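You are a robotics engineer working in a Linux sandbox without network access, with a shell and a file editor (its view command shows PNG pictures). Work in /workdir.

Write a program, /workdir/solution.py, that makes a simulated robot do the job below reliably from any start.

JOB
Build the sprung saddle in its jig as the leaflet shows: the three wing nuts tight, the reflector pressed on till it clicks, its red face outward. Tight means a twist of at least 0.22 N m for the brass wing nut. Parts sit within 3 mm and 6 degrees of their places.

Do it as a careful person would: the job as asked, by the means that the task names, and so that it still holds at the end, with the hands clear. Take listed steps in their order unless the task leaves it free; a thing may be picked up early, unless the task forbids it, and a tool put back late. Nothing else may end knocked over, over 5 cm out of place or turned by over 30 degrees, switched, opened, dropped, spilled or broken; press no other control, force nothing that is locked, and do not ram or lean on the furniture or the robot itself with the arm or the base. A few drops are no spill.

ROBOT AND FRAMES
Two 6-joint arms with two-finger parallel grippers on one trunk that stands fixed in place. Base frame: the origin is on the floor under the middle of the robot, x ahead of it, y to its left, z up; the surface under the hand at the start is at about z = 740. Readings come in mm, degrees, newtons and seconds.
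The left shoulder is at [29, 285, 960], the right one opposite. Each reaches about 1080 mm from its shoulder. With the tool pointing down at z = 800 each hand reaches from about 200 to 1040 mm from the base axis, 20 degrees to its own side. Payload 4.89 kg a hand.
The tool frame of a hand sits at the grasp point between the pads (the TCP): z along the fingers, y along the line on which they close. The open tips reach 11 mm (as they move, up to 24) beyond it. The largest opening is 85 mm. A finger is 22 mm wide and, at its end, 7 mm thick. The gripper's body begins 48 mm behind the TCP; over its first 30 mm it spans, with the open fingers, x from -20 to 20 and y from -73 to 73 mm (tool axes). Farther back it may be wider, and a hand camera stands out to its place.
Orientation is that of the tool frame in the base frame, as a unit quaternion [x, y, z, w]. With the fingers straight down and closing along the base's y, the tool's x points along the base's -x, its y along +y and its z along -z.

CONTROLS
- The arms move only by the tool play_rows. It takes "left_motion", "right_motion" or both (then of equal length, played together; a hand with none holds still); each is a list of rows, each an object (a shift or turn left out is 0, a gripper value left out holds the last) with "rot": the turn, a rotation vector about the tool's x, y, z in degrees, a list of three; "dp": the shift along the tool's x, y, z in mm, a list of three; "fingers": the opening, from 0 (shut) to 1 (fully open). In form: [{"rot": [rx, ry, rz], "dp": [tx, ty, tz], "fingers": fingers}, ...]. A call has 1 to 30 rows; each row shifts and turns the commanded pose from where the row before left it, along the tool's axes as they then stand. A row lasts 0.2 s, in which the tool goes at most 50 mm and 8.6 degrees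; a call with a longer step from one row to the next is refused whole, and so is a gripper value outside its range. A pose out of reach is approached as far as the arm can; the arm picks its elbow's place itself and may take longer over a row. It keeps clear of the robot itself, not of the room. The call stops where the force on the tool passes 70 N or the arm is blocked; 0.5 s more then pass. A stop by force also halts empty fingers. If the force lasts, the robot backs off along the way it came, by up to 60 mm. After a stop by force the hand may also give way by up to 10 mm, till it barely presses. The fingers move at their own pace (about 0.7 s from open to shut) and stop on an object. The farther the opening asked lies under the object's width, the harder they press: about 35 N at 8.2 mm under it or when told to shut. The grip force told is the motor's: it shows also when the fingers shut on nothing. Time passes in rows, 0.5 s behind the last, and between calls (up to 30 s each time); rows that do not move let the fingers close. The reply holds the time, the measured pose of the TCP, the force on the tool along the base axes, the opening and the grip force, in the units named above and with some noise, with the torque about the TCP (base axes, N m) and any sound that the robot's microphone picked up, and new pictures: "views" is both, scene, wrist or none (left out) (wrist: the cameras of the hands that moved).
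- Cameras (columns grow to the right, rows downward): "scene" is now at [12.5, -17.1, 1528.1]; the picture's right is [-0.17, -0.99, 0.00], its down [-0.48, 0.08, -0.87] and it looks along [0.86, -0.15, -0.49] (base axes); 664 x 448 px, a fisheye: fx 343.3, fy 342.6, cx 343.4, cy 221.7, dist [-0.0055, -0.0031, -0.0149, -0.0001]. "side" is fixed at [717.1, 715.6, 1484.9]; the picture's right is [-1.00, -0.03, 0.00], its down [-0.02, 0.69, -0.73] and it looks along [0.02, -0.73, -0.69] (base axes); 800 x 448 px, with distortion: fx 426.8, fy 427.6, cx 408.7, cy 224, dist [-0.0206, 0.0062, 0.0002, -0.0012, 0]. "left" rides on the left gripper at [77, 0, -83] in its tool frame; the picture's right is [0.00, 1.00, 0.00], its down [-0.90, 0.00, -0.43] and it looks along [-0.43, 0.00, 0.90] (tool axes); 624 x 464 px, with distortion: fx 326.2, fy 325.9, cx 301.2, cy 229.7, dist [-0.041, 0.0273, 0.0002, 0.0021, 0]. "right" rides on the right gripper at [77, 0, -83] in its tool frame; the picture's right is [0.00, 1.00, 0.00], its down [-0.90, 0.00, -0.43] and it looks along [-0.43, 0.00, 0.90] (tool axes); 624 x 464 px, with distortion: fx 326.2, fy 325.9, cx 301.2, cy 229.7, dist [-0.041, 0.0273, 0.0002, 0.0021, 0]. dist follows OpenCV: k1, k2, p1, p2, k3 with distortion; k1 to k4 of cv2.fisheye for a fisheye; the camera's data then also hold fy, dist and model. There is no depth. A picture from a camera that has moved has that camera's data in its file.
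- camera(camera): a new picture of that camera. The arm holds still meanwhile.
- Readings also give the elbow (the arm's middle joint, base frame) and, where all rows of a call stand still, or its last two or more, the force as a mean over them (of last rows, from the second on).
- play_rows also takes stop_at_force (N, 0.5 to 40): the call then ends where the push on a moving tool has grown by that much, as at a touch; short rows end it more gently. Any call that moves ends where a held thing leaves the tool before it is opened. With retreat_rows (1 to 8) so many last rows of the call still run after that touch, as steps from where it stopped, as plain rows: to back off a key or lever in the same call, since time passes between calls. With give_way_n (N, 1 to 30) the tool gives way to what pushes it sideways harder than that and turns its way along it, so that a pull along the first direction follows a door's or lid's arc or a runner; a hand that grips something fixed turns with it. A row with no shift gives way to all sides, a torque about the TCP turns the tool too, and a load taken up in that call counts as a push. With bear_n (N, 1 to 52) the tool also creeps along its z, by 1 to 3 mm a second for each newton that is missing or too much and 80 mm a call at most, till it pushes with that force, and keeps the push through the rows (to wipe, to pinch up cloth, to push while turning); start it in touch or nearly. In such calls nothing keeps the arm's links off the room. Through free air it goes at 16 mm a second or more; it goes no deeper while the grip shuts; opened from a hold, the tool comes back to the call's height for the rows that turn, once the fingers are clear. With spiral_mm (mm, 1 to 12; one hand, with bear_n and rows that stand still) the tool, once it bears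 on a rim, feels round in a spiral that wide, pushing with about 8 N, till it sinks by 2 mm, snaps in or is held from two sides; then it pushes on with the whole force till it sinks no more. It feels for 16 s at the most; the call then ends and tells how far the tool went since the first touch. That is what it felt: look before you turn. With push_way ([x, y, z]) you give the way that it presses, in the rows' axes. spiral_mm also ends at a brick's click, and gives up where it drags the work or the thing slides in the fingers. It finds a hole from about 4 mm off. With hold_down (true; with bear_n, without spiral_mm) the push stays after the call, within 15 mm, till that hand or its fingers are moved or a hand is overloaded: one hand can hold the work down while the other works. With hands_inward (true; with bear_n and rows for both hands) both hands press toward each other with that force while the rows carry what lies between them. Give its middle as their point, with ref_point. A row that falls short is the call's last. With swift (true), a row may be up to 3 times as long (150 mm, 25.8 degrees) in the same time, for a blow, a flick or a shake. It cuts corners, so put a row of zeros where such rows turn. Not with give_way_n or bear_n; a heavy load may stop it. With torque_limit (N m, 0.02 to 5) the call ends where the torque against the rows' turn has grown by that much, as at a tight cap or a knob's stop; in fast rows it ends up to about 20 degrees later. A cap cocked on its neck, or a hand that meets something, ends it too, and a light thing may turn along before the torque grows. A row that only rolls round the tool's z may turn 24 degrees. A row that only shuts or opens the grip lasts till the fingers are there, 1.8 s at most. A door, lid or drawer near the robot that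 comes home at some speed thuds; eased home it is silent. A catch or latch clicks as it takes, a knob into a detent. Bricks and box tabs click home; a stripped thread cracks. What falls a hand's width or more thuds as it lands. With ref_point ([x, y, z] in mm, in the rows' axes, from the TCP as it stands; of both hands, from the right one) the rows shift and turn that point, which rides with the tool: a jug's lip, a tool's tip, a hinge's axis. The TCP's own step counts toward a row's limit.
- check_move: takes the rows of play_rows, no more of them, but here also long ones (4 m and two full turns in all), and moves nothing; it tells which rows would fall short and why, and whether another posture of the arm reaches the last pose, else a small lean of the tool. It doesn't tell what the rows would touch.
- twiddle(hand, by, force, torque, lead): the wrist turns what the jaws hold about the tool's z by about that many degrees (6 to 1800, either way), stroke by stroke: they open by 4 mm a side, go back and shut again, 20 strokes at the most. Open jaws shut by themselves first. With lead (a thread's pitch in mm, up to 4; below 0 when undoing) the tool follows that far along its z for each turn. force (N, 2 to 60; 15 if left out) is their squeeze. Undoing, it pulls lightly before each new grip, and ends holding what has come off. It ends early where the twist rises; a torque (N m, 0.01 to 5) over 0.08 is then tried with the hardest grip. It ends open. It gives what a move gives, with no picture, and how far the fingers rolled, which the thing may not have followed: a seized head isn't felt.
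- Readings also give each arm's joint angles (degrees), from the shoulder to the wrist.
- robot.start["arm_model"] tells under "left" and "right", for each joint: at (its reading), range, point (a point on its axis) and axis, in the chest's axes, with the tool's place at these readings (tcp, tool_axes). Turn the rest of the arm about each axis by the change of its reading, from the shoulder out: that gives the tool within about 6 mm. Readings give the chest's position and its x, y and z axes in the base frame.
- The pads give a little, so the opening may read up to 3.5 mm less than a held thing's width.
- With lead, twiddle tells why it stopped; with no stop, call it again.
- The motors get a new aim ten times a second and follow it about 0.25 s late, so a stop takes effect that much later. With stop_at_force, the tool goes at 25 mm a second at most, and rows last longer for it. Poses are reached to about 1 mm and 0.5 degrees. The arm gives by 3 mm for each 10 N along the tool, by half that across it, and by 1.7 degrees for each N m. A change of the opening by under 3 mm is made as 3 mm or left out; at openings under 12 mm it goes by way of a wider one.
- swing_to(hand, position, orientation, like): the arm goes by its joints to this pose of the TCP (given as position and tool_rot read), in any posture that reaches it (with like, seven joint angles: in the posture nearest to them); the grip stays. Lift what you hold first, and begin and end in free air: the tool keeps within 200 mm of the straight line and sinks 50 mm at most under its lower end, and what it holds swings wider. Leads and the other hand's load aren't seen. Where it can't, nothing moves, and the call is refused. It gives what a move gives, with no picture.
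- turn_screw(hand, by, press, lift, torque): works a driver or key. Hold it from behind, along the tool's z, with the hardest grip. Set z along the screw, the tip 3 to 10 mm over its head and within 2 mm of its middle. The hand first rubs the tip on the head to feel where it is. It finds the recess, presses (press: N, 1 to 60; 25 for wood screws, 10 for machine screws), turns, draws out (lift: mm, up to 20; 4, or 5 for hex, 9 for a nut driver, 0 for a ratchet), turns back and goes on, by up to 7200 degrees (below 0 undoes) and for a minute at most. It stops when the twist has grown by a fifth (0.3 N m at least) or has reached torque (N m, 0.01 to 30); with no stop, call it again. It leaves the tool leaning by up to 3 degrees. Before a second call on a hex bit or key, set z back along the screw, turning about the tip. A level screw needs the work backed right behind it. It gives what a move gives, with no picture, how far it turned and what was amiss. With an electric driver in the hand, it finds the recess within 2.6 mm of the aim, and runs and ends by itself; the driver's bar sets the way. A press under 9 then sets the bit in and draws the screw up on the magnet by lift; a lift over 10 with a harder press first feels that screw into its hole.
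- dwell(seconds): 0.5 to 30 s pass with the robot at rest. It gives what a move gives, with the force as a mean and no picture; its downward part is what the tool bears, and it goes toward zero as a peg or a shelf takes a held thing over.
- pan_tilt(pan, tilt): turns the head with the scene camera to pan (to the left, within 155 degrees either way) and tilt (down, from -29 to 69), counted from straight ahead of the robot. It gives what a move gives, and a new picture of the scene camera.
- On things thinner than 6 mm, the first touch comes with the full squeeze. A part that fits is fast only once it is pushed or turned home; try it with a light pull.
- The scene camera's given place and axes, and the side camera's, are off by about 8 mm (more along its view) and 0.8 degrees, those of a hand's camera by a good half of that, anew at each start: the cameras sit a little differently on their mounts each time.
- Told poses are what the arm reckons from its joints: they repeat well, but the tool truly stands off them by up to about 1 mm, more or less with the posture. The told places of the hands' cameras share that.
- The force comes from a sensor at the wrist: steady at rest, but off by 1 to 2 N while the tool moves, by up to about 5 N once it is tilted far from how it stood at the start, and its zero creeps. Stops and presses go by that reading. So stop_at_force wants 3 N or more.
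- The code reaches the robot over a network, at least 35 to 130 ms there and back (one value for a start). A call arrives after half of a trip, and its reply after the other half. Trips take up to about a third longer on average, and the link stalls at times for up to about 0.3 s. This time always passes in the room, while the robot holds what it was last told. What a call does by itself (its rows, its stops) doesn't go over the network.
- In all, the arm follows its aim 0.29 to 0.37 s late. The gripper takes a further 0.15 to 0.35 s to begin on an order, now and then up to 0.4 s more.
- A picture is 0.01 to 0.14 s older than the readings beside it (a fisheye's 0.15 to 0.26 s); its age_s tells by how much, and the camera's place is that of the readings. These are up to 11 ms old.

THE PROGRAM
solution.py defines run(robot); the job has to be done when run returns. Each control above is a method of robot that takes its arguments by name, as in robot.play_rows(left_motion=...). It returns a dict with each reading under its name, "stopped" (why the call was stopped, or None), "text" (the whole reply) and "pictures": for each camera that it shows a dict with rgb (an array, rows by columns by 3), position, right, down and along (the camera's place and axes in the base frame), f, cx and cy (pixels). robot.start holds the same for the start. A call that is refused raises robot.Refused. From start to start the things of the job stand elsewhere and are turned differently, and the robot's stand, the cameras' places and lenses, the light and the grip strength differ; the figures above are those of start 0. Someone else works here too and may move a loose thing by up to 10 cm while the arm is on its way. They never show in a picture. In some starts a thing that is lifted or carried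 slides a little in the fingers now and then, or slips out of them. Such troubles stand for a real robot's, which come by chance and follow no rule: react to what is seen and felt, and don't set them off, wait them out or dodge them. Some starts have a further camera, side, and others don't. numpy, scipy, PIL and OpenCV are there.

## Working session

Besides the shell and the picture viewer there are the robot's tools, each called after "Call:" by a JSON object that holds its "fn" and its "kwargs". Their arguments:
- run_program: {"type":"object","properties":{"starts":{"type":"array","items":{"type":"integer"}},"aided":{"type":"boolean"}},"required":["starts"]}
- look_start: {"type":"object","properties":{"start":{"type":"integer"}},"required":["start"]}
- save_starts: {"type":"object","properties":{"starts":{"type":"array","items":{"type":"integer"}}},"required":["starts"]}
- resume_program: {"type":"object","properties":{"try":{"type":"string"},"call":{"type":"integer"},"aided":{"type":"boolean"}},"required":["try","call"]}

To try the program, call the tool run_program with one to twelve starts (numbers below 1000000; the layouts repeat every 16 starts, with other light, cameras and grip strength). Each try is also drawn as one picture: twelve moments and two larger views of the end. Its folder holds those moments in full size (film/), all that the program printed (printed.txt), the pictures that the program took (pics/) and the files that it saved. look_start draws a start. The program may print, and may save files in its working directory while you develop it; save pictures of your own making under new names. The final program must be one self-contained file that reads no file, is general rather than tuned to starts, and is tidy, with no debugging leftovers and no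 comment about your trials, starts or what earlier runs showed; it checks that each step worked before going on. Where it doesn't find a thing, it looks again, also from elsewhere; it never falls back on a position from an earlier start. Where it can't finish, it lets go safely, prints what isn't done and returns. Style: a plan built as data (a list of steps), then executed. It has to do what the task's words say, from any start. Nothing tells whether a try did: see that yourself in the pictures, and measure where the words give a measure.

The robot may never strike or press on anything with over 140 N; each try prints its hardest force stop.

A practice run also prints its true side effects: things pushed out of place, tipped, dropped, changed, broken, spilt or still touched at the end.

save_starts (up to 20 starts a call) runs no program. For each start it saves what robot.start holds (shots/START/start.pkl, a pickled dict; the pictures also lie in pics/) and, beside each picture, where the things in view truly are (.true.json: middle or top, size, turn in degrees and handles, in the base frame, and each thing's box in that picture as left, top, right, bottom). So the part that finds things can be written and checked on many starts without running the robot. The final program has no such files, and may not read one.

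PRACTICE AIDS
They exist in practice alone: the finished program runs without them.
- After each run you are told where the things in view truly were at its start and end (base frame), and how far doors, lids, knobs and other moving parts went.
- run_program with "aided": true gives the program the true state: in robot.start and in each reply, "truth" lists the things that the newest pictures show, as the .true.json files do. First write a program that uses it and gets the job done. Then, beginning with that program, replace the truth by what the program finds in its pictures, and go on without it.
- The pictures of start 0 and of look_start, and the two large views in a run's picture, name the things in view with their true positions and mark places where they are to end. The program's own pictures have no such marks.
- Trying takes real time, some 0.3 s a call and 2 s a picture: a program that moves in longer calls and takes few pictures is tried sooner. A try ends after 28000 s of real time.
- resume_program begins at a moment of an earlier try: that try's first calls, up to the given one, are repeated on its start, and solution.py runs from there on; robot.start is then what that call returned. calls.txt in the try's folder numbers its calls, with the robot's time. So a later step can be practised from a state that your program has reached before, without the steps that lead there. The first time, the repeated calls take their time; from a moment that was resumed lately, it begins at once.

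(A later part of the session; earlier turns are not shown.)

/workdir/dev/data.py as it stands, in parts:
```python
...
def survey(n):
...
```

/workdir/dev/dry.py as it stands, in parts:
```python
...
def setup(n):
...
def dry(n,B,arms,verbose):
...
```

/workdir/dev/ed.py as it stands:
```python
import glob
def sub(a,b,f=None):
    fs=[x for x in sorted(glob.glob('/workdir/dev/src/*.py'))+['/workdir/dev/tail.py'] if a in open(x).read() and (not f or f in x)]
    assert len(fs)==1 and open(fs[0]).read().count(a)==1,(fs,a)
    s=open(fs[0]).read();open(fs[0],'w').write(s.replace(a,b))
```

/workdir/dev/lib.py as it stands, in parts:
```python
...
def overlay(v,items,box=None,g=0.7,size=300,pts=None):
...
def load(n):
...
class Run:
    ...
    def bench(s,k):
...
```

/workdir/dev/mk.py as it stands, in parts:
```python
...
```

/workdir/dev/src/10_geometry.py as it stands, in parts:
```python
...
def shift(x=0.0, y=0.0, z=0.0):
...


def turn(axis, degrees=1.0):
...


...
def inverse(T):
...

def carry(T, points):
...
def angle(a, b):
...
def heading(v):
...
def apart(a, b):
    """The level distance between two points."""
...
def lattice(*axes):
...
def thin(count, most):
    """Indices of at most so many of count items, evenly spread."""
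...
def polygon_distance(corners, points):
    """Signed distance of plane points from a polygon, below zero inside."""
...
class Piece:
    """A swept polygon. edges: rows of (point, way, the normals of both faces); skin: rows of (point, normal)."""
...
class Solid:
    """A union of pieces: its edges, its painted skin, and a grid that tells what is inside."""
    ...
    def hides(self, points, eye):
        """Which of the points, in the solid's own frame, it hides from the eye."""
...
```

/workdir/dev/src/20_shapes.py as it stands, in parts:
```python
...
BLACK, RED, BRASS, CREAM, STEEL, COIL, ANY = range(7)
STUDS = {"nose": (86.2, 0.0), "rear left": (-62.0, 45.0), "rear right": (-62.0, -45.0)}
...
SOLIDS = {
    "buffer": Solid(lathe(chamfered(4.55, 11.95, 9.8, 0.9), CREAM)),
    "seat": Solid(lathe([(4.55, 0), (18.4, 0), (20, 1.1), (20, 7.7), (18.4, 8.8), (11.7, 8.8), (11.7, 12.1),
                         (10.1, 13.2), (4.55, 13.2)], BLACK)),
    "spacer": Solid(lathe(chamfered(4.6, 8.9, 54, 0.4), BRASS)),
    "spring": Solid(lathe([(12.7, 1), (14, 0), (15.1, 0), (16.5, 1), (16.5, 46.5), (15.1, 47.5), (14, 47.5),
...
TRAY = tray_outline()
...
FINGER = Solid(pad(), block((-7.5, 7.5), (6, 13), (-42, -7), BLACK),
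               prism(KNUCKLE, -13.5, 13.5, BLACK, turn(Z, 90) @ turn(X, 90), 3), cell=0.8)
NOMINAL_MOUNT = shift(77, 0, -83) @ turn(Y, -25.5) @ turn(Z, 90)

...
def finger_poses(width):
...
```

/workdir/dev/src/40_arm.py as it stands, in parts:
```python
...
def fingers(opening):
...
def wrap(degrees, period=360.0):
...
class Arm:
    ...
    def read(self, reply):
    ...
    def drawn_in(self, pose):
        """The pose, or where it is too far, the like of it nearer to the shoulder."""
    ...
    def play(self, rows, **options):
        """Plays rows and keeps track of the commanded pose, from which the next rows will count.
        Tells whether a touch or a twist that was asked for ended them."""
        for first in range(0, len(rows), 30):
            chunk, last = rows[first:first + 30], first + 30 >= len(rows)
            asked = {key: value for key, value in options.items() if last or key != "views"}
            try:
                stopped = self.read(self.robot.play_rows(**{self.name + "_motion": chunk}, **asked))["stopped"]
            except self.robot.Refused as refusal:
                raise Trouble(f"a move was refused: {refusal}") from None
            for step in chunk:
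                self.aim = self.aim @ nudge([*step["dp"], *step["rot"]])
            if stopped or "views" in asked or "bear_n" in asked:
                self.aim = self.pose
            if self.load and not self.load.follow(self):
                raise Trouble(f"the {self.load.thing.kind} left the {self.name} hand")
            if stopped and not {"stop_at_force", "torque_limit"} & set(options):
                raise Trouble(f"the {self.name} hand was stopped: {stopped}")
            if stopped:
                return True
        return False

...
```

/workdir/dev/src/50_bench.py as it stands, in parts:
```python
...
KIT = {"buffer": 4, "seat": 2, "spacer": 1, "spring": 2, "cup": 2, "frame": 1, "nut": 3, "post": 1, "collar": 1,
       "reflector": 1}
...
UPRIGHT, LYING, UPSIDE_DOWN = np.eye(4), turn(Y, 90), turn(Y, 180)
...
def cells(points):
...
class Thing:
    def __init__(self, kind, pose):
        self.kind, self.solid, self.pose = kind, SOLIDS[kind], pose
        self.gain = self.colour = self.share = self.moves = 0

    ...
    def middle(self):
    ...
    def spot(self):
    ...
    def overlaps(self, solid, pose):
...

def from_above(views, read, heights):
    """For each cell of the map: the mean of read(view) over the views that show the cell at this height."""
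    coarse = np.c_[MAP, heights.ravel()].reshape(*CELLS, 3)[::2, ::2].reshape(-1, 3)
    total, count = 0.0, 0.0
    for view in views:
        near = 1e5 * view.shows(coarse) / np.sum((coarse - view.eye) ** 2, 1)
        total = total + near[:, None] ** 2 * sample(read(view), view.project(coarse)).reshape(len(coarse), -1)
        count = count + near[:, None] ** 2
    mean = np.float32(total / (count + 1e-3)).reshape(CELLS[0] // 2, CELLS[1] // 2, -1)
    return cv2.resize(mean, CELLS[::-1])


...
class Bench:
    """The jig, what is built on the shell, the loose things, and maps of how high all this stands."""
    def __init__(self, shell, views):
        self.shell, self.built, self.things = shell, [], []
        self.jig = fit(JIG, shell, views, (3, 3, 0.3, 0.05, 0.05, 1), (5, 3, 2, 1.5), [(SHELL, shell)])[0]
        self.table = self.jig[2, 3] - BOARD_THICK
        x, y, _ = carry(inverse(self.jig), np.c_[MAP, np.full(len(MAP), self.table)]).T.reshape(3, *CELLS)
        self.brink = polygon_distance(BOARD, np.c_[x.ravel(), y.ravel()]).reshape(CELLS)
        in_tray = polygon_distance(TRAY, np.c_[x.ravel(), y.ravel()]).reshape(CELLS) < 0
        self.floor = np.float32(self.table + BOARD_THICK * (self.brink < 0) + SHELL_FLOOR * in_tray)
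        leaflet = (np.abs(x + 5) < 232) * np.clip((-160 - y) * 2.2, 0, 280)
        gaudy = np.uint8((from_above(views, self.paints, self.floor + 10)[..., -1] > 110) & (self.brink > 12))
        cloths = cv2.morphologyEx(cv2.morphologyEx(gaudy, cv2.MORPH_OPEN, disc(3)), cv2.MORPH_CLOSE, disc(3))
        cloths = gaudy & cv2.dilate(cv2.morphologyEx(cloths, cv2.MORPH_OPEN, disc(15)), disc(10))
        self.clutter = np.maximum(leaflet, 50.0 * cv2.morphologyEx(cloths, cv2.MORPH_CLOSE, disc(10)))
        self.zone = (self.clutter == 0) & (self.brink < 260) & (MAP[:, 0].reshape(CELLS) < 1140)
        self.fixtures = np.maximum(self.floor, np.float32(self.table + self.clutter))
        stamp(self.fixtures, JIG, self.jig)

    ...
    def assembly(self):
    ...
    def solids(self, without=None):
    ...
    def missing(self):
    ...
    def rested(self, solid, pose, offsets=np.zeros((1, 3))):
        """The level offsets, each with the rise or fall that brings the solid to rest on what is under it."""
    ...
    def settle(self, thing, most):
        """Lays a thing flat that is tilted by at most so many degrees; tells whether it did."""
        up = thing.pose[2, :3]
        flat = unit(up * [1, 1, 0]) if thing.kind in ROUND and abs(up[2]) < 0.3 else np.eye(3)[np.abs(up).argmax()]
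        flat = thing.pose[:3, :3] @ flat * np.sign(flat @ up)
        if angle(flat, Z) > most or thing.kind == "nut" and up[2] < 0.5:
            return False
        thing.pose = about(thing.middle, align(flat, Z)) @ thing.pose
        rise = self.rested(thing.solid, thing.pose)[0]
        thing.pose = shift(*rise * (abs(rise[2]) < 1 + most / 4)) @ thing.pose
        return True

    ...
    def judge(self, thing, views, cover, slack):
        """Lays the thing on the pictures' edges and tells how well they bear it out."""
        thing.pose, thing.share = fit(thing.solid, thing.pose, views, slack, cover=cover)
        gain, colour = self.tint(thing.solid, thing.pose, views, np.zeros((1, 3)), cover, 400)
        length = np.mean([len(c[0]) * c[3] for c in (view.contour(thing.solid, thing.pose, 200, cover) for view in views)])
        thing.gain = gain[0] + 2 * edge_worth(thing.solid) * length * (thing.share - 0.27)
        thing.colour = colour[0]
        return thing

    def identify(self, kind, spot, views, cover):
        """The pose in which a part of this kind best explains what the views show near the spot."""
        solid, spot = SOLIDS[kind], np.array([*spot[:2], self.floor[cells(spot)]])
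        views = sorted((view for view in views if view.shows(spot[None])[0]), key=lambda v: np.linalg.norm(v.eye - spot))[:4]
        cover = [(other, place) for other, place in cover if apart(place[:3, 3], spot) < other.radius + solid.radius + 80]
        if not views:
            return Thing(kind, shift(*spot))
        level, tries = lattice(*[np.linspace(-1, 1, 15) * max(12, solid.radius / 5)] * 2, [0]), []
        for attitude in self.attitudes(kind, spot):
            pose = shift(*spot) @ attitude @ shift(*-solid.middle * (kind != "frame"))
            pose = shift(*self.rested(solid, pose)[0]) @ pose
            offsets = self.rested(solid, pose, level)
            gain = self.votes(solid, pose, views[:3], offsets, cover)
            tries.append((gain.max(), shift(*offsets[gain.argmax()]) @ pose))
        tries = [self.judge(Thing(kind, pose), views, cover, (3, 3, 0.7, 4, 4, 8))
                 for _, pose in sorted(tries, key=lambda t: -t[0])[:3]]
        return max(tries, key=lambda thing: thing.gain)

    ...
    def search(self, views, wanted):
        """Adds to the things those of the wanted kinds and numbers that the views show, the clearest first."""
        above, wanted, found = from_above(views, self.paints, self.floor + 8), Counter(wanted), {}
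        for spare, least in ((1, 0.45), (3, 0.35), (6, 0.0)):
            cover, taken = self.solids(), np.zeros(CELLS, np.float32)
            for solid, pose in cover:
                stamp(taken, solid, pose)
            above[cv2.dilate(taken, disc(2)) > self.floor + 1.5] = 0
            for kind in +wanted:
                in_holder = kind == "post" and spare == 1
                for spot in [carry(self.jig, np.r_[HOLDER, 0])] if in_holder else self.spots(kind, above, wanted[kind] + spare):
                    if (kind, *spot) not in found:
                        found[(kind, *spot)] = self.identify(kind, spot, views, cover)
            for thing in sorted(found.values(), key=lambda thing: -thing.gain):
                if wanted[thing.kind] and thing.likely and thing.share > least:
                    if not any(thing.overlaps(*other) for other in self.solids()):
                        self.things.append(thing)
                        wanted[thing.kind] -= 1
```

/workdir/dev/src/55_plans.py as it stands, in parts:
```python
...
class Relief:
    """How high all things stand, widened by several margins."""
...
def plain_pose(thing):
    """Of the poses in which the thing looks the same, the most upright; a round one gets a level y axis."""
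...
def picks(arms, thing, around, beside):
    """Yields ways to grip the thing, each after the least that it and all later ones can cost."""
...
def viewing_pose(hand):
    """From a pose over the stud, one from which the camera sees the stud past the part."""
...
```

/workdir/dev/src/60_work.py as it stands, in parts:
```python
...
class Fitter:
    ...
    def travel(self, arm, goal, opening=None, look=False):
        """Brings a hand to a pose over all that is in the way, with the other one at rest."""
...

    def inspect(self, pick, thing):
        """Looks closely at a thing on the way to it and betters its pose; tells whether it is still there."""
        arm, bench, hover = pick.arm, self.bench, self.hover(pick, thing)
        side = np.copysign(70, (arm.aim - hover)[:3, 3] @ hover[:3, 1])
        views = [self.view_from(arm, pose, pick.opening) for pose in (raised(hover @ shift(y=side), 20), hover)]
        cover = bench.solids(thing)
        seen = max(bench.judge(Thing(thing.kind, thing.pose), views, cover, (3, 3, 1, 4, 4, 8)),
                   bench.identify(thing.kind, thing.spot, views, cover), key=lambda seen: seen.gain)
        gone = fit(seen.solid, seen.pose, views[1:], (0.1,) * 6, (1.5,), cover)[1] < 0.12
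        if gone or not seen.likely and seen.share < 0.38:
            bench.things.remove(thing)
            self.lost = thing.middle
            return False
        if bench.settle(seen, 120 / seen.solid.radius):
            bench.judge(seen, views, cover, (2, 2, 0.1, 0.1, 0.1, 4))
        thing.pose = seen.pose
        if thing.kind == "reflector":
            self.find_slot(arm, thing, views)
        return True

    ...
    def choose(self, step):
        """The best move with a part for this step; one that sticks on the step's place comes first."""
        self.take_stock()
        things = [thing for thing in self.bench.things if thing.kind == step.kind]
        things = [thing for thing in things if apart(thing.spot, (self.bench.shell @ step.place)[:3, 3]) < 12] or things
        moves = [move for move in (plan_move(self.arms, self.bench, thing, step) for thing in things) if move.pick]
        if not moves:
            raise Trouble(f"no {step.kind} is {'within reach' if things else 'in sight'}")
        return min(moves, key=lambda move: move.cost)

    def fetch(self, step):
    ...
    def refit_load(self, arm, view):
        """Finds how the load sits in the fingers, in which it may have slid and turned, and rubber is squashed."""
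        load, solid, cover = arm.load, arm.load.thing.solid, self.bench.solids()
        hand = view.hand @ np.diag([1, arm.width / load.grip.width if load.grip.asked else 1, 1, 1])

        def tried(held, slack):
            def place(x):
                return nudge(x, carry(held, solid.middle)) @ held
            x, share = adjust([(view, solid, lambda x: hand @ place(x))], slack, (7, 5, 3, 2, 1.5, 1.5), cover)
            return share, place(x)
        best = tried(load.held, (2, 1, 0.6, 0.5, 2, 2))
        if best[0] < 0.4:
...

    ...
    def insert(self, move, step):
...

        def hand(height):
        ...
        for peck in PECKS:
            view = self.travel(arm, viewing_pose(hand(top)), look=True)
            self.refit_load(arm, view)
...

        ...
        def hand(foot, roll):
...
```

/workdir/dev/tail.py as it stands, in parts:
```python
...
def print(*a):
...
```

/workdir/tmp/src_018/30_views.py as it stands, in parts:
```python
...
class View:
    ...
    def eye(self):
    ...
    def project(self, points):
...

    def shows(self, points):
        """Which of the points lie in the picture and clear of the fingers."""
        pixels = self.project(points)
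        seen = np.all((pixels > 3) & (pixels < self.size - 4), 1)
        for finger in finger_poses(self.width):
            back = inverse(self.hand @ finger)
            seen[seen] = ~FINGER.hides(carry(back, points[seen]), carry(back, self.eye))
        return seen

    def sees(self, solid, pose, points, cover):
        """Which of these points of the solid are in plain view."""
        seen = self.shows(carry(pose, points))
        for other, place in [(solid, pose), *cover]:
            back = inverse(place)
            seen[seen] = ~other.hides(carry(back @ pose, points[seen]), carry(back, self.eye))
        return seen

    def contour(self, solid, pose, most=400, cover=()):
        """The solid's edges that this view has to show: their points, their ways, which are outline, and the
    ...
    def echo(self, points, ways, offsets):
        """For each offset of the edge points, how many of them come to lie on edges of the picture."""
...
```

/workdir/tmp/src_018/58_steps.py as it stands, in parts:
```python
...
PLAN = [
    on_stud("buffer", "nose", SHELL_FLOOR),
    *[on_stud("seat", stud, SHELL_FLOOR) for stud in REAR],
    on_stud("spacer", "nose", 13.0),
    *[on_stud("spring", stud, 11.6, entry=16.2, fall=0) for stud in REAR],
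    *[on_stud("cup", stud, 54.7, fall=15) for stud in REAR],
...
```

View /workdir/tmp/a.png

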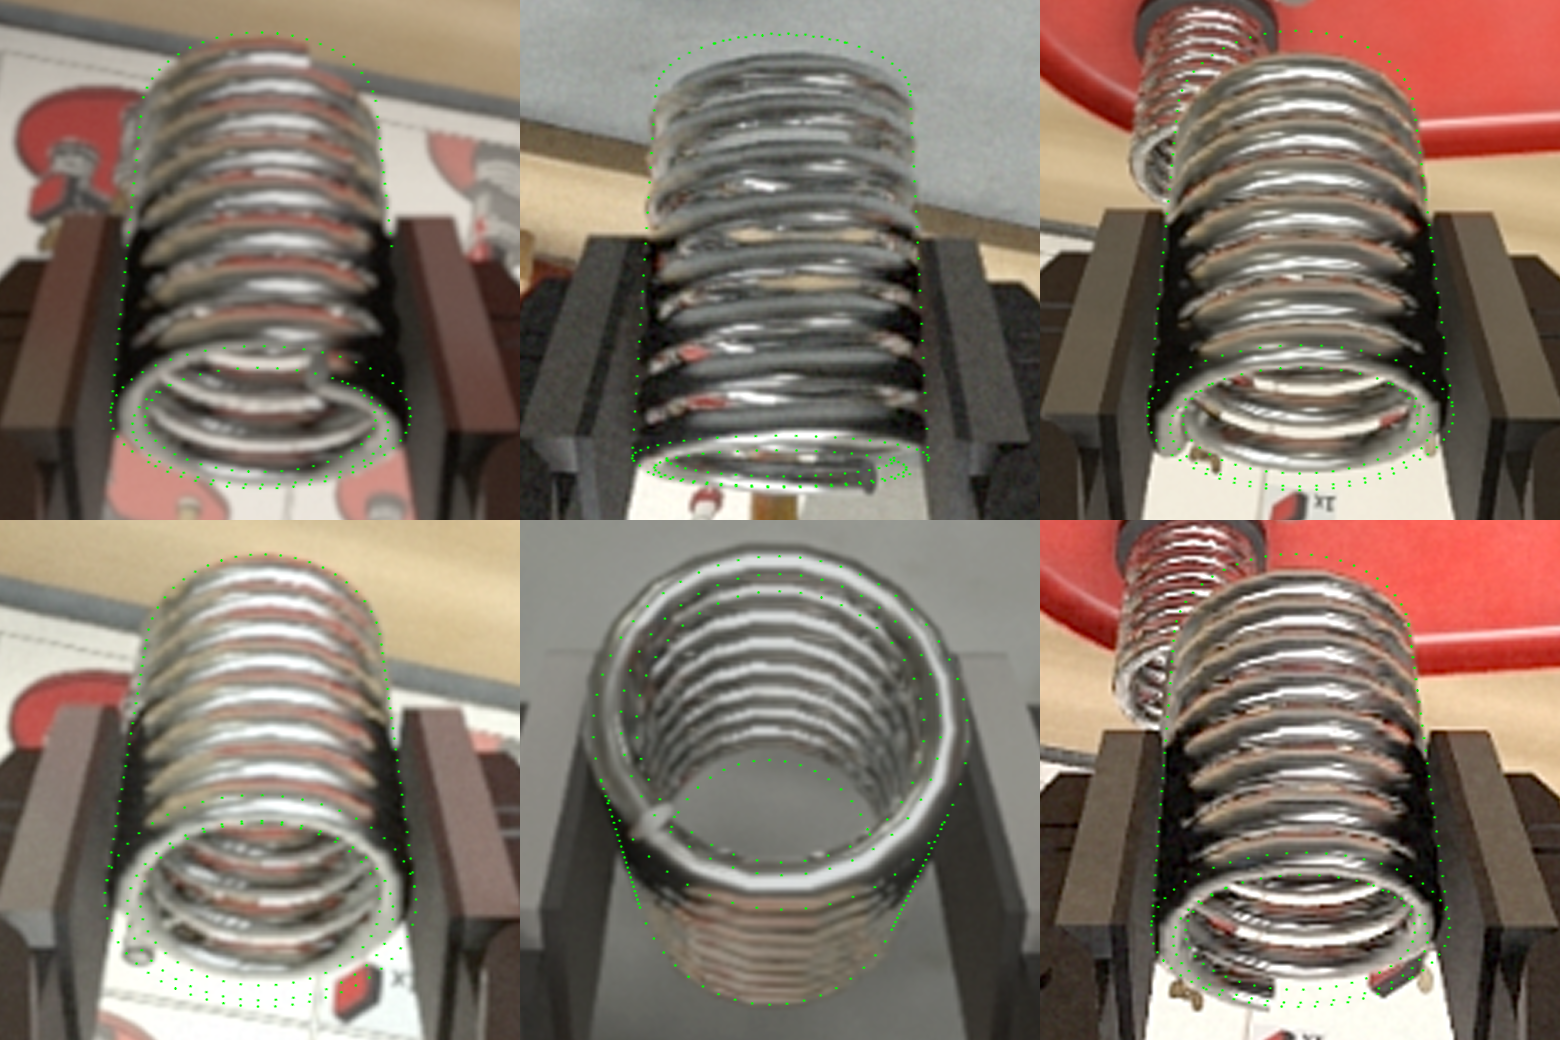

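```bash
cd /workdir && cat > tmp/hx.py <<'E'
import os;os.environ['OPENBLAS_NUM_THREADS']='1'
exec(open('/workdir/dev/lib.py').read());cv2.setNumThreads(1)
np.set_printoptions(precision=2,suppress=True,linewidth=200)
def coil(radius, wire, pitch, turns, paint, z0=None, a0=0):
    z0=wire if z0 is None else z0
    def normal(a, b):
        return np.array([np.cos(a) * np.cos(b), np.sin(a) * np.cos(b), np.sin(b)])
    edges, skin, half = [], [], np.pi / 12
    for a, b in product(np.arange(0, 2 * np.pi * turns, 2*np.pi/45), np.arange(12) * 2 * half):
        point = radius * normal(a, 0) + (z0 + pitch * a / (2 * np.pi)) * Z + wire * normal(a, b)
        edges.append((point, normal(a + np.pi / 2, 0), normal(a, b - half), normal(a, b + half)))
        skin.append((point, normal(a, b)))
    def distance(q):
        rise = (q[:, 2] - z0) / pitch - np.arctan2(q[:, 1], q[:, 0]) / (2 * np.pi) % 1
        return np.hypot(np.hypot(q[:, 0], q[:, 1]) - radius, pitch * (rise - np.clip(np.rint(rise), 0, turns - 1))) - wire
    return Piece(edges, skin, distance, paint, np.eye(4))
def cases():
    for d in sorted(glob.glob('runs/01[89]*')+glob.glob('runs/021*')):
        R=Run(d[5:]) if d[5:] else None
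        if not R.dir.endswith(d[5:]): continue
        for k,l in enumerate(R.views):
            if l['load'] and l['load'][0]=='spring' and l['truth'] and '019_start11' not in d:
                p=carry(l['pose']@l['load'][1],SOLIDS['spring'].middle)
                c=[t for t in l['truth'] if 'coil' in t['name'] and np.linalg.norm(np.array(t['centre'])-p)<15]
                if c: yield d[5:],k,R[k],c[0],not R.views[k-1]['load']
if __name__=='__main__':
    S=Solid(coil(14.6,1.9,6.25,7,COIL),cell=0.5);ims=[]
    for name,k,v,t,first in cases():
        if not first: continue
        held=v.l['load'][1];T=v.hand@held
        sl=lattice(np.arange(-2,2.1,1),[0],np.arange(-2,2.1,1));best=[]
        for spin in range(0,360,15):
            vo=v.echo(*v.contour(S,T@turn(Z,spin),1500)[:2],sl@v.hand[:3,:3].T);best.append((vo.max(),spin,sl[vo.argmax()]))
        b=max(best,key=lambda b:b[0]);P=T@turn(Z,b[1])
        print(name,k,'open loop',(carry(T,SOLIDS['spring'].middle)-t['centre']).round(1),'tilt',t['tilt'],round(angle(T[:3,2],Z)),'phase-yaw',round(wrap(heading(P[:3,0])-t['yaw'])),b[2],round(b[0]),round(np.median([x[0] for x in best])))
        if len(ims)<6: ims.append(overlay(v,[(S,v.hand@shift(*b[2])@held@turn(Z,b[1]))],size=520))
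    cv2.imwrite('tmp/a.png',np.vstack([np.hstack(ims[:3]),np.hstack(ims[3:])])[...,::-1])
E
python tmp/hx.py
```

```text
018_start0 38 open loop [ 0.3  0.2 -0.3] tilt 0 0 phase-yaw -168 [-2.  0.  2.] 190 180
018_start0 42 open loop [ 0.3 -0.4 -2.6] tilt 179 0 phase-yaw 45 [-2.  0. -2.] 176 173
018_start0 45 open loop [-0.5 -0.2 -1. ] tilt 180 0 phase-yaw 75 [-1.  0. -2.] 178 172
018_start12 38 open loop [-1.  -0.7 -1.2] tilt 0 0 phase-yaw -21 [ 0.  0. -2.] 178 167
018_start12 42 open loop [-0.4 -0.1 -0.5] tilt 0 0 phase-yaw -13 [ 0.  0. -2.] 189 180
018_start2 38 open loop [ 0.7 -0.3 -2. ] tilt 0 0 phase-yaw -45 [0. 0. 0.] 153 146
018_start2 42 open loop [ 1.1 -0.1 -1.7] tilt 1 1 phase-yaw 97 [-2.  0.  0.] 184 175
018_start7 38 open loop [-0.9 -0.  -1. ] tilt 0 0 phase-yaw 14 [-2.  0. -2.] 192 181
018_start7 42 open loop [-1.3 -0.6 -1.2] tilt 0 0 phase-yaw 5 [-2.  0. -1.] 190 178
019_start1 38 open loop [ 0.3 -0.8 -1.3] tilt 0 0 phase-yaw -20 [ 0.  0. -1.] 158 151
019_start1 42 open loop [-0.8 -0.4 -0.6] tilt 0 0 phase-yaw 117 [-2.  0.  1.] 194 189
019_start10 47 open loop [-0.1  0.6 -0.3] tilt 0 0 phase-yaw 98 [-1.  0. -2.] 183 179
019_start10 51 open loop [ 0.6  0.5 -1.2] tilt 179 0 phase-yaw 30 [-2.  0.  0.] 183 174
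019_start10 54 open loop [ 0.3  0.6 -1. ] tilt 180 0 phase-yaw 0 [-1.  0.  0.] 178 169
019_start14 40 open loop [-0.1 -0.8 -1.4] tilt 0 0 phase-yaw 130 [-2.  0. -2.] 181 175
019_start14 45 open loop [-0.4 -0.4 -0.9] tilt 0 0 phase-yaw -21 [-1.  0. -2.] 191 178
019_start5 47 open loop [-0.3 -0.7 -1.7] tilt 0 0 phase-yaw -43 [-1.  0. -1.] 190 181
019_start5 51 open loop [-0.6 -0.4 -1.5] tilt 0 0 phase-yaw -75 [-1.  0. -1.] 186 180
019_start9 38 open loop [-0.4 -0.5 -1.1] tilt 0 0 phase-yaw 19 [-2.  0. -1.] 188 176
019_start9 52 open loop [ 0.8  0.6 -5.9] tilt 170 10 phase-yaw 75 [2. 0. 2.] 152 147
019_start9 60 open loop [ 0.   0.2 -4.6] tilt 175 0 phase-yaw -169 [-1.  0. -2.] 158 149
021_start11 39 open loop [-0.9 -0.5 -1.4] tilt 0 0 phase-yaw -43 [ 1.  0. -2.] 196 186
021_start11 43 open loop [-0.8 -0.3 -2.1] tilt 0 0 phase-yaw 148 [-2.  0. -2.] 182 178
021_start14 47 open loop [-0.1 -0.2 -0.8] tilt 0 0 phase-yaw -37 [ 0.  0. -2.] 175 169
021_start14 55 open loop [-0.2 -0.  -0.8] tilt 0 0 phase-yaw 115 [-2.  0. -2.] 183 177
021_start3 45 open loop [-1.  -0.1 -2.2] tilt 0 0 phase-yaw -123 [-2.  0.  1.] 184 177
021_start3 49 open loop [-0.9 -0.2 -1.9] tilt 0 0 phase-yaw -105 [ 0.  0. -1.] 181 176
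021_start4 38 open loop [-0.9 -0.6 -1.1] tilt 0 0 phase-yaw 58 [-2.  0. -2.] 175 171
021_start4 42 open loop [ 0.2 -0.3 -0.8] tilt 0 0 phase-yaw -111 [-2.  0.  1.] 168 162
021_start5 49 open loop [-0.3 -0.5 -0.9] tilt 0 0 phase-yaw -43 [ 0.  0. -2.] 192 184
021_start5 53 open loop [-0.9 -0.  -1.8] tilt 0 0 phase-yaw 120 [-2.  0. -2.] 183 176
021_start6 38 open loop [-0.5  0.  -0.3] tilt 0 0 phase-yaw 94 [-2.  0. -2.] 188 179
021_start6 44 open loop [-0.1 -0.4 -1.9] tilt 0 0 phase-yaw 150 [-2.  0.  1.] 173 164
```

```bash
cd /workdir && awk '$1>270 && $1<362' runs/021_start6/trace.txt | cut -c1-170 | grep -v "  fit " ; for d in runs/01[89]* runs/021*; do grep -B3 -A14 "left the" $d/trace.txt | grep "gripped\|left the\|search\|held" | cut -c1-200 | sed "s|^|${d#runs/} |"; done
```

```text
 274.8 c107     feel short 0.0 F [-0.6  0.3 -0.7] w 56.4 lean 10 at [ 817.2 -191.   774.4]
 276.3 c108    gripped 36.7 42.8 [-0.5  0.3 -0.7] [-0.37 -0.2   0.15]
 278.7 c109    HEARD thud
 278.7 c109    STOP stopped in row 9 (right hand): the held thing left the tool; the commanded pose is now the measured one
 278.7 c109   TROUBLE the cup left the right hand
 285.4 c113   sight None
 285.4 c113   MISSING {'cup': 1}
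 291.1 c116   search {'cup': 1} left {} ['reflector [795.  299.3 764. ] tilt 0 0.72', 'cup [ 839.  -104.6  757.9] tilt 2 0.50']
 291.1 c116   choose right cup [ 911.1 -306.2  755. ] tilt 2 cost 11 direct True lean 9 yaw 0 open 56
 297.1 c118   inspect True cup [ 911.2 -306.5  755. ] tilt 0 [ 0.2 -0.5 -0. ]
 297.1 c118   grip right cup [ 911.2 -306.5  755. ] tilt 0 cost 7 direct False lean 10 yaw -0 open 56
 301.7 c120     feel short 0.0 F [-0.1 -0.1 -0.9] w 56.4 lean 10 at [ 908.9 -305.6  774.5]
 303.8 c121    gripped 38.1 42.8 [-0.1 -0.1 -0.2] [0.2  0.92 0.25]
 306.9 c122    held 38.1 42.6 [ 0.4 -0.4  0.1]
 310.8 c124     feel short 0.0 F [-0.2  0.2 -0.4] w 38.1 lean 9 at [871.9 -60.7 832.6]
 314.2 c127   sight [ 0.02 -0.28  0.96]
 314.2 c127 == cup on the rear left stud cpu 45 real 462 mem 450
 314.2 c127   choose right cup [ 839.  -104.6  757.9] tilt 2 cost 22 direct True lean 2 yaw 90 open 56
 322.1 c129   inspect True cup [ 838.5 -104.9  758. ] tilt 0 [-0.5 -0.9 -0. ]
 322.1 c129   grip right cup [ 838.5 -104.9  758. ] tilt 0 cost 20 direct False lean 0 yaw 90 open 56
 328.4 c131     feel short 4.45 F [-0.1 -0.5  0.4] w 56.4 lean 0 at [ 839.  -105.4  783.7]
 328.4 c131   TROUBLE the fingers met something beside the cup
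 336.7 c135   sight None
 336.7 c135   choose right cup [ 838.5 -104.9  758. ] tilt 0 cost 23 direct True lean 0 yaw 90 open 56
 344.2 c137   inspect True cup [ 839.  -104.8  758. ] tilt 0 [ 0.  -0.8 -0. ]
 344.2 c137   grip right cup [ 839.  -104.8  758. ] tilt 0 cost 21 direct False lean 0 yaw 90 open 56
 350.4 c139     feel short 0.0 F [-0.2 -0.3 -0.4] w 56.4 lean 0 at [ 838.7 -100.8  776.3]
 351.9 c140    gripped 38.1 42.7 [-0.1 -0.4 -0.5] [-0.31 -0.01 -0.22]
 355.8 c141    held 38.1 42.8 [ 0.4 -0.4 -0.8]
 359.4 c143     feel short 0.0 F [-0.4 -0.4 -0.5] w 38.1 lean 1 at [787.6 -57.5 832. ]
018_start12  275.4 c110    gripped 37.5 41.7 [ 0.  -0.3  0.7] [-0.05 -0.5  -0.61]
018_start12  278.5 c111    STOP stopped in row 12 (right hand): the held thing left the tool; the commanded pose is now the measured one
018_start12  278.5 c111   TROUBLE the cup left the right hand
018_start12  290.9 c118   search {'cup': 1} left {} ['reflector [794.6 399.4 763.8] tilt 0 0.59', 'cup [820.8  -0.  757.4] tilt 0 0.55']
018_start12  311.1 c124    gripped 36.8 41.3 [0.1 0.2 0.8] [-0.07 -0.45  0.12]
018_start7  969.5 c383    gripped 16.4 32.5 [1.5 0.3 0.2] [ 0.43 -0.04 -0.41]
018_start7  971.9 c384    STOP stopped in row 9 (right hand): the held thing left the tool; the commanded pose is now the measured one
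018_start7  971.9 c384   TROUBLE the reflector left the right hand
018_start7  985.6 c391   search {'reflector': 1} left {} ['reflector [632.9 -80.9 747.6] tilt 90 0.66']
019_start10  489.3 c202    held 36.4 38.1 [-203.3  285.2   25.3]
019_start10  493.7 c204   TROUBLE the nut left the right hand
019_start10  512.4 c212   search {'nut': 1} left {} ['reflector [701.9 244.7 757.4] tilt 90 0.68', 'nut [587.1  54.2 750.5] tilt 0 0.67']
019_start10  523.6 c217    gripped 18.8 38.9 [ 0.2 -0.4 -0.3] [ 0.14  0.02 -0.26]
019_start14  869.0 c355    STOP stopped in row 1 (right hand): the held thing left the tool; the commanded pose is now the measured one
019_start14  869.0 c355   TROUBLE the right hand was stopped: stopped in row 1 (right hand): the held thing left the tool; the commanded pose is now the measured one
019_start5  864.7 c357    gripped 36.8 29.6 [-0.3 -0.5  0.6] [ 0.12  0.21 -0.  ]
019_start5  867.1 c358    STOP stopped in row 8 (right hand): the held thing left the tool; the commanded pose is now the measured one
019_start5  867.1 c358   TROUBLE the nut left the right hand
019_start5  882.1 c365   search {'nut': 1} left {} ['reflector [844.7 299.5 763.3] tilt 1 0.65', 'nut [ 753.2 -317.3  758.9] tilt 1 0.69']
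019_start5 1116.4 c457    gripped 33.9 30.0 [-2.1 -0.9  1.6] [ 0.22 -0.16  0.06]
019_start5 1117.9 c458    STOP stopped in row 5 (right hand): the held thing left the tool; the commanded pose is now the measured one
019_start5 1117.9 c458   TROUBLE the collar left the right hand
019_start5 1133.8 c465   search {'collar': 1} left {} ['reflector [844.7 299.5 763.3] tilt 1 0.65', 'collar [580.3 256.4 746.2] tilt 1 0.80']
019_start5 1147.2 c470    gripped 33.3 29.7 [-2.8  0.5  2.3] [ 0.64  0.72 -0.14]
021_start3  185.3 c68     gripped 17.7 27.3 [ 0.  -0.3  0.4] [-0.11  0.25  0.  ]
021_start3  186.6 c69     STOP stopped in row 4 (left hand): the held thing left the tool; the commanded pose is now the measured one
021_start3  186.6 c69    TROUBLE the spacer left the left hand
021_start3  199.6 c76    search {'spacer': 1} left {} ['reflector [796.1 380.8 756.3] tilt 92 0.66', 'spacer [787.7 174.3 774.8] tilt 0 0.84']
021_start5  497.9 c197    gripped 18.9 30.2 [ 0.4 -0.8 -0.3] [-0.75 -0.33 -0.73]
021_start5  499.3 c198    STOP stopped in row 5 (left hand): the held thing left the tool; the commanded pose is now the measured one
021_start5  499.3 c198   TROUBLE the nut left the left hand
021_start5  513.6 c205   search {'nut': 1} left {} ['reflector [844.5 299.4 763.3] tilt 1 0.63', 'nut [601.5 -10.8 748.2] tilt 91 0.56']
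021_start6  276.3 c108    gripped 36.7 42.8 [-0.5  0.3 -0.7] [-0.37 -0.2   0.15]
021_start6  278.7 c109    STOP stopped in row 9 (right hand): the held thing left the tool; the commanded pose is now the measured one
021_start6  278.7 c109   TROUBLE the cup left the right hand
021_start6  291.1 c116   search {'cup': 1} left {} ['reflector [795.  299.3 764. ] tilt 0 0.72', 'cup [ 839.  -104.6  757.9] tilt 2 0.50']
```

```bash
cd /workdir && cp -r dev/src tmp/src_021 && cat > tmp/e.py <<'E'
exec(open('dev/ed.py').read())
sub('''    def shows(self, points):
        """Which of the points lie in the picture and clear of the fingers."""
        pixels = self.project(points)
        seen = np.all((pixels > 3) & (pixels < self.size - 4), 1)
        for finger in finger_poses(self.width):
            back = inverse(self.hand @ finger)
            seen[seen] = ~FINGER.hides(carry(back, points[seen]), carry(back, self.eye))
        return seen

    def sees(self, solid, pose, points, cover):
        """Which of these points of the solid are in plain view."""
        seen = self.shows(carry(pose, points))
        for other, place in [(solid, pose), *cover]:
            back = inverse(place)
            seen[seen] = ~other.hides(carry(back @ pose, points[seen]), carry(back, self.eye))
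        return seen
''','''    def shows(self, points, cover=()):
        """Which of the points lie in the picture, hidden neither by the hand nor by the solids of the cover."""
        pixels, palm = self.project(points), self.project(carry(self.hand, PALM_EDGE))[1]
        seen = np.all((pixels > 3) & (pixels < np.minimum(self.size - 4, [np.inf, palm])), 1)
        for solid, pose in [*((FINGER, self.hand @ finger) for finger in finger_poses(self.width)), *cover]:
            back = inverse(pose)
            seen[seen] = ~solid.hides(carry(back, points[seen]), carry(back, self.eye))
        return seen

    def sees(self, solid, pose, points, cover):
        """Which of these points of the solid are in plain view."""
        return self.shows(carry(pose, points), [(solid, pose), *cover])
''')
sub('''NOMINAL_MOUNT = shift''','''PALM_EDGE = np.array([20.0, 0, -48])
NOMINAL_MOUNT = shift''')
sub('''self.gain = self.colour = self.share = self.moves = 0''','''self.gain = self.colour = self.share = self.exposure = self.moves = 0''')
sub('''def from_above(views, read, heights):''','''def from_above(views, read, heights, cover=()):''')
sub('''view.shows(coarse) /''','''view.shows(coarse, cover) /''')
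sub('''        thing.colour = colour[0]
''','''        bulk = carry(thing.pose, thing.solid.points[thin(len(thing.solid.points), 60)])
        thing.colour, thing.exposure = colour[0], sum(view.shows(bulk, cover).mean() for view in views)
''')
sub('''        views = sorted((view for view in views if view.shows(spot[None])[0]), key=lambda v: np.linalg.norm(v.eye - spot))[:4]
        cover = [(other, place) for other, place in cover if apart(place[:3, 3], spot) < other.radius + solid.radius + 80]
''','''        cover = [(other, place) for other, place in cover if apart(place[:3, 3], spot) < other.radius + solid.radius + 120]
        around = spot + lattice([-8, 8], [-8, 8], [8])
        views = sorted((view for view in views if view.shows(around, cover).any()), key=lambda v: np.linalg.norm(v.eye - spot))[:4]
''')
sub('''        above, wanted, found = from_above(views, self.paints, self.floor + 8), Counter(wanted), {}
        for spare, least in ((1, 0.45), (3, 0.35), (6, 0.0)):
''','''        above, wanted, found = from_above(views, self.paints, self.floor + 8, self.assembly()), Counter(wanted), {}
        for spare, least in ((2, 0.45), (5, 0.35), (8, 0.0)):
''')
sub('''in_holder = kind == "post" and spare == 1''','''in_holder = kind == "post" and spare == 2''')
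sub('''                if wanted[thing.kind] and thing.likely and thing.share > least:
                    if not any(thing.overlaps(*other) for other in self.solids()):
''','''                if wanted[thing.kind] and thing.likely and thing.share > least and thing.exposure > 0.7:
                    doubts = sum(other.kind == thing.kind and apart(other.middle, thing.middle) < 12 for other in self.doubted)
                    if doubts < 2 and not any(thing.overlaps(*other) for other in self.solids()):
''')
sub('''self.shell, self.built, self.things = shell, [], []''','''self.shell, self.built, self.things, self.doubted = shell, [], [], []''')
sub('''rise * (abs(rise[2]) < 1 + most / 4))''','''rise * (-1 - most / 4 < rise[2] < max(6, 1 + most / 4)))''')
sub('''            bench.things.remove(thing)
            self.lost = thing.middle
            return False
''','''            self.doubt(thing)
            return False
''')
sub('''    def inspect(self, pick, thing):''','''    def doubt(self, thing):
        """Gives up what is believed of a thing, so that it is sought anew."""
        self.bench.things.remove(thing)
        self.bench.doubted += [thing] * (not thing.moves)
        self.lost = thing.middle

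    def inspect(self, pick, thing):''')
sub('''        if not moves:
            raise''','''        if not moves:
            for thing in things:
                self.doubt(thing)
            raise''')
sub('''        load, solid, cover = arm.load, arm.load.thing.solid, self.bench.solids()
''','''        load, solid, cover = arm.load, arm.load.thing.solid, self.bench.solids()
        if solid.main_paint == COIL:  # gleaming coils offer edges everywhere, and tell less than the grip itself
            return
''')
sub('''view = self.travel(arm, viewing_pose(hand(top)), look=True)''','''view = self.travel(arm, arm.drawn_in(viewing_pose(hand(top))), look=True)''')
sub('''            if stopped or "views" in asked or "bear_n" in asked:
''','''            fell_short = np.linalg.norm((self.pose - self.aim)[:3, 3]) > 5 + 0.4 * np.linalg.norm(self.force)
            if stopped or fell_short or "views" in asked or "bear_n" in asked:
''')
E
python tmp/e.py && cat > dev/det.py <<'E'
# det.py prefixes: repeats the searches of logged runs with the present code
import os;os.environ['OPENBLAS_NUM_THREADS']='1'
exec(open('/workdir/dev/lib.py').read());cv2.setNumThreads(1)
np.set_printoptions(precision=1,suppress=True,linewidth=200)
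def d(t): return f"{t.kind} {t.middle.round()} tilt {angle(t.pose[:3,2],Z):.0f} s {t.share:.2f} g {t.gain:.0f} e {t.exposure:.1f}"
def cmp(new,old):
    old=[Thing(*o) for o in old]
    for t in new:
        m=[o for o in old if o.kind==t.kind and apart(o.middle,t.middle)<6]
        if m: old.remove(m[0])
        if not m or t.exposure<1.3: print('    NEW' if not m else '    thin',d(t))
    for o in old: print('    GONE',o.kind,o.middle.round())
for dd in sorted(x for p in sys.argv[2:] for x in glob.glob(f'/workdir/runs/{p}*')):
    R=Run(dd.split('/')[-1]);V=R.views;n=next(k for k,l in enumerate(V) if l['things'] is not None);t0=time.time()
    print('==',dd.split('/')[-1],flush=True)
    if 's' in sys.argv[1]:
        views=[R[k] for k in range(n)];B=Bench(V[n]['shell'],views);B.search(views,KIT);print('  survey %.0fs'%(time.time()-t0),dict(B.missing()));cmp(B.things,R.L['snaps'][0]['things'])
    k=n
    while k<len(V) and 't' in sys.argv[1]:
        if V[k]['tag'] in('take_stock','sweep'):
            m=3 if V[k]['tag']=='take_stock' else 5;B=R.bench(k);a=len(B.things);w=B.missing();t0=time.time();B.search([R[j] for j in range(k,k+m)],w)
            print('  ',V[k]['tag'],k,dict(w),'%.0fs'%(time.time()-t0),[d(t) for t in B.things[a:]])
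            if k+m<len(V): cmp(B.things[a:],V[k+m]['things'][a:])
            k+=m
        else: k+=1
E
(python dev/det.py t 018 021 > tmp/d1.txt 2>&1 &  python dev/det.py t 019 > tmp/d2.txt 2>&1; wait); cat tmp/d1.txt tmp/d2.txt
```

```text
== 018_start0
== 018_start12
   take_stock 52 {'cup': 1} 1s ['cup [821.  -0. 757.] tilt 0 s 0.55 g 807 e 2.4']
== 018_start2
   take_stock 58 {'buffer': 1} 1s ['buffer [644. 361. 744.] tilt 1 s 0.76 g 1058 e 3.0']
== 018_start7
   take_stock 105 {'reflector': 1} 2s ['reflector [633. -81. 748.] tilt 95 s 0.61 g 1144 e 2.4']
== 021_start11
== 021_start14
   take_stock 30 {'seat': 1} 1s ['seat [ 808. -137.  755.] tilt 0 s 0.76 g 2469 e 3.0']
   take_stock 50 {'spring': 1} 2s ['spring [552.  40. 763.] tilt 3 s 0.41 g 371 e 3.0']
    NEW spring [552.  40. 763.] tilt 3 s 0.41 g 371 e 3.0
    GONE spring [945.  55. 765.]
== 021_start3
   take_stock 36 {'spacer': 1} 1s ['spacer [788. 174. 775.] tilt 0 s 0.84 g 1741 e 3.0']
== 021_start4
   take_stock 103 {'reflector': 1} 2s ['reflector [569.  84. 754.] tilt 1 s 0.68 g 1726 e 2.5']
    NEW reflector [569.  84. 754.] tilt 1 s 0.68 g 1726 e 2.5
    GONE reflector [943.  82. 756.]
== 021_start5
   take_stock 30 {'seat': 1} 0s ['seat [ 662. -307.  746.] tilt 0 s 0.76 g 2583 e 3.0']
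   take_stock 86 {'nut': 1} 1s ['nut [601. -11. 748.] tilt 91 s 0.56 g 1038 e 3.0']
== 021_start6
   take_stock 50 {'cup': 1} 1s ['cup [ 839. -105.  758.] tilt 2 s 0.50 g 806 e 2.8']
   take_stock 99 {'nut': 1} 1s ['nut [562. -24. 749.] tilt 90 s 0.52 g 881 e 3.0']
    NEW nut [562. -24. 749.] tilt 90 s 0.52 g 881 e 3.0
    GONE nut [915. -91. 758.]
== 019_start1
== 019_start10
   take_stock 34 {'seat': 1} 1s ['seat [ 627. -115.  746.] tilt 1 s 0.71 g 2385 e 3.0']
   take_stock 88 {'nut': 1} 1s ['nut [587.  54. 751.] tilt 0 s 0.67 g 1426 e 3.0']
== 019_start11
   sweep 20 {'buffer': 1} 1s ['buffer [720.  99. 752.] tilt 31 s 0.60 g 505 e 0.8']
    thin buffer [720.  99. 752.] tilt 31 s 0.60 g 505 e 0.8
   take_stock 39 {'seat': 1} 1s ['seat [ 656. -414.  749.] tilt 1 s 0.74 g 2513 e 3.0']
   sweep 53 {'spacer': 1} 1s ['spacer [844.  19. 763.] tilt 96 s 0.42 g 533 e 3.1']
   sweep 97 {'frame': 1} 4s []
   sweep 102 {'frame': 1} 5s []
    GONE frame [1147. -694.  759.]
== 019_start14
   take_stock 89 {'nut': 1} 2s ['nut [ 658. -129.  748.] tilt 127 s 0.62 g 1264 e 3.0']
   take_stock 110 {'nut': 1} 2s ['nut [ 996. -207.  748.] tilt 92 s 0.56 g 1014 e 3.0']
   take_stock 119 {'nut': 1} 2s []
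   sweep 122 {'nut': 1} 4s ['nut [ 989. -210.  755.] tilt 36 s 0.32 g 172 e 3.6']
    NEW nut [ 989. -210.  755.] tilt 36 s 0.32 g 172 e 3.6
    GONE nut [781. 103. 761.]
== 019_start5
   take_stock 101 {'nut': 1} 1s ['nut [ 753. -317.  759.] tilt 1 s 0.69 g 1477 e 2.0']
   take_stock 110 {'nut': 1} 1s ['nut [ 822. -379.  759.] tilt 0 s 0.70 g 1513 e 3.0']
   take_stock 126 {'collar': 1} 1s ['collar [580. 256. 746.] tilt 1 s 0.80 g 2077 e 3.0']
== 019_start9
   take_stock 42 {'spring': 1} 3s ['spring [ 799. -446.  755.] tilt 91 s 0.21 g 240 e 3.0']
    NEW spring [ 799. -446.  755.] tilt 91 s 0.21 g 240 e 3.0
   sweep 45 {'spring': 1} 3s ['spring [ 802. -445.  755.] tilt 93 s 0.25 g 291 e 4.0']
   take_stock 55 {'spring': 1} 1s ['spring [594.  15. 761.] tilt 4 s 0.49 g 622 e 3.0']
   take_stock 68 {'cup': 1} 1s ['cup [ 900. -182.  755.] tilt 1 s 0.60 g 1113 e 3.0']
```

```bash
cd /workdir && cat > tmp/tray.py <<'E'
exec(open('/workdir/dev/dry.py').read().split("if __name__")[0])
n=int(sys.argv[1]);B,arms=setup(n);B.things=[]
rng=np.random.default_rng(0)
for k,rest in ((7,UPRIGHT),(10,UPRIGHT),(14,UPRIGHT),(14,turn(X,91)@turn(Z,19)),(16,UPRIGHT),(17,LYING)):
    step=PLAN[k];B.built=[(s.kind,s.place) for s in PLAN[:k]];print(step.name,'lying' if rest[2,2]<.5 else '',flush=True)
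    for y in range(-105,106,30):
        line=''
        for x in range(-150,151,25):
            S=SOLIDS[step.kind];p=carry(B.shell,np.array([x,y,0.]));pose=shift(*p)@turn(Z,rng.uniform(0,360))@rest@shift(*-S.middle);pose=shift(*B.rested(S,pose)[0])@pose
            t=Thing(step.kind,pose);P=carry(inverse(B.shell)@pose,S.points)
            dd=polygon_distance(TRAY,P[:,:2])
            if dd.min()<0 and dd.max()>-3 or any(np.hypot(*(P[:,:2]-s).T).min()<(12 if s[1]==0 else 20) for s in STUDS.values()) or (B.fixtures[cells(carry(pose,S.points))]>B.table+16).any(): line+=' ';continue
            B.things=[t];t.pose=plain_pose(t);ok=next(picks(arms,t,Relief(B),Relief(B,t)),None)
            line+='.' if ok else '#'
        print('   ',line,flush=True)
E
(python dev/det.py s 018 019 021 > tmp/d1.txt 2>&1 &  timeout 540 python tmp/tray.py 0 > tmp/d2.txt 2>&1; wait); cat tmp/d1.txt tmp/d2.txt
```

```text
== 018_start0
  survey 21s {}
Traceback (most recent call last):
  File "/workdir/dev/det.py", line 17, in <module>
    views=[R[k] for k in range(n)];B=Bench(V[n]['shell'],views);B.search(views,KIT);print('  survey %.0fs'%(time.time()-t0),dict(B.missing()));cmp(B.things,R.L['snaps'][0]['things'])
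                                                                                                                                               ~~~^^^^^^^^^^^^^^^^^^^^^^^^^^^^^^^^^^^^
  File "/workdir/dev/det.py", line 7, in cmp
    old=[Thing(*o) for o in old]
         ~~~~~^^^^
TypeError: Thing.__init__() takes 3 positional arguments but 4 were given
cup on the rear left stud 
    ....  .......
    ..      . ...
    .     #    ..
      .  ....    
      .  ....    
    .     .    ..
    ..      . ...
    ....  .......
buffer on the rear left stud 
    .... #.......
    ..      .....
    . #  ###   ..
      #######   .
      #######   .
    . #  #..   ..
    ..      .....
    .... ........
nut on the rear right stud 
    ....  .......
    ..      .....
    . #  ##    ..
      #######   .
      #######   .
    .    #.    ..
    ..      .....
    .... ........
nut on the rear right stud lying
    ..#. .#......
    ..      #....
    .    ##    #.
      #  ####    
      ## ####   .
    . #  #.    ..
    ..      # ...
    ...# ........
collar on the socket 
    ....  .......
    ..      . ...
    .    ##    ..
      #  ####    
      #  ####    
    .    #.    ..
    ..      . ...
    ....  .......
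reflector on the tab lying
    ####  #.###..
    .        ....
    .     #     .
      #  ####    
      #  ####    
    #     .     .
    .          ..
    ....  #......
```

```bash
cd /workdir && sed -i 's/old=\[Thing(\*o) for o in old\]/old=[Thing(*o[:2]) for o in old]/' dev/det.py && python dev/mk.py && python -m py_compile solution.py && (nohup python dev/det.py s 018 019 021 > tmp/d1.txt 2>&1 &)
```

```text
(no output)
```

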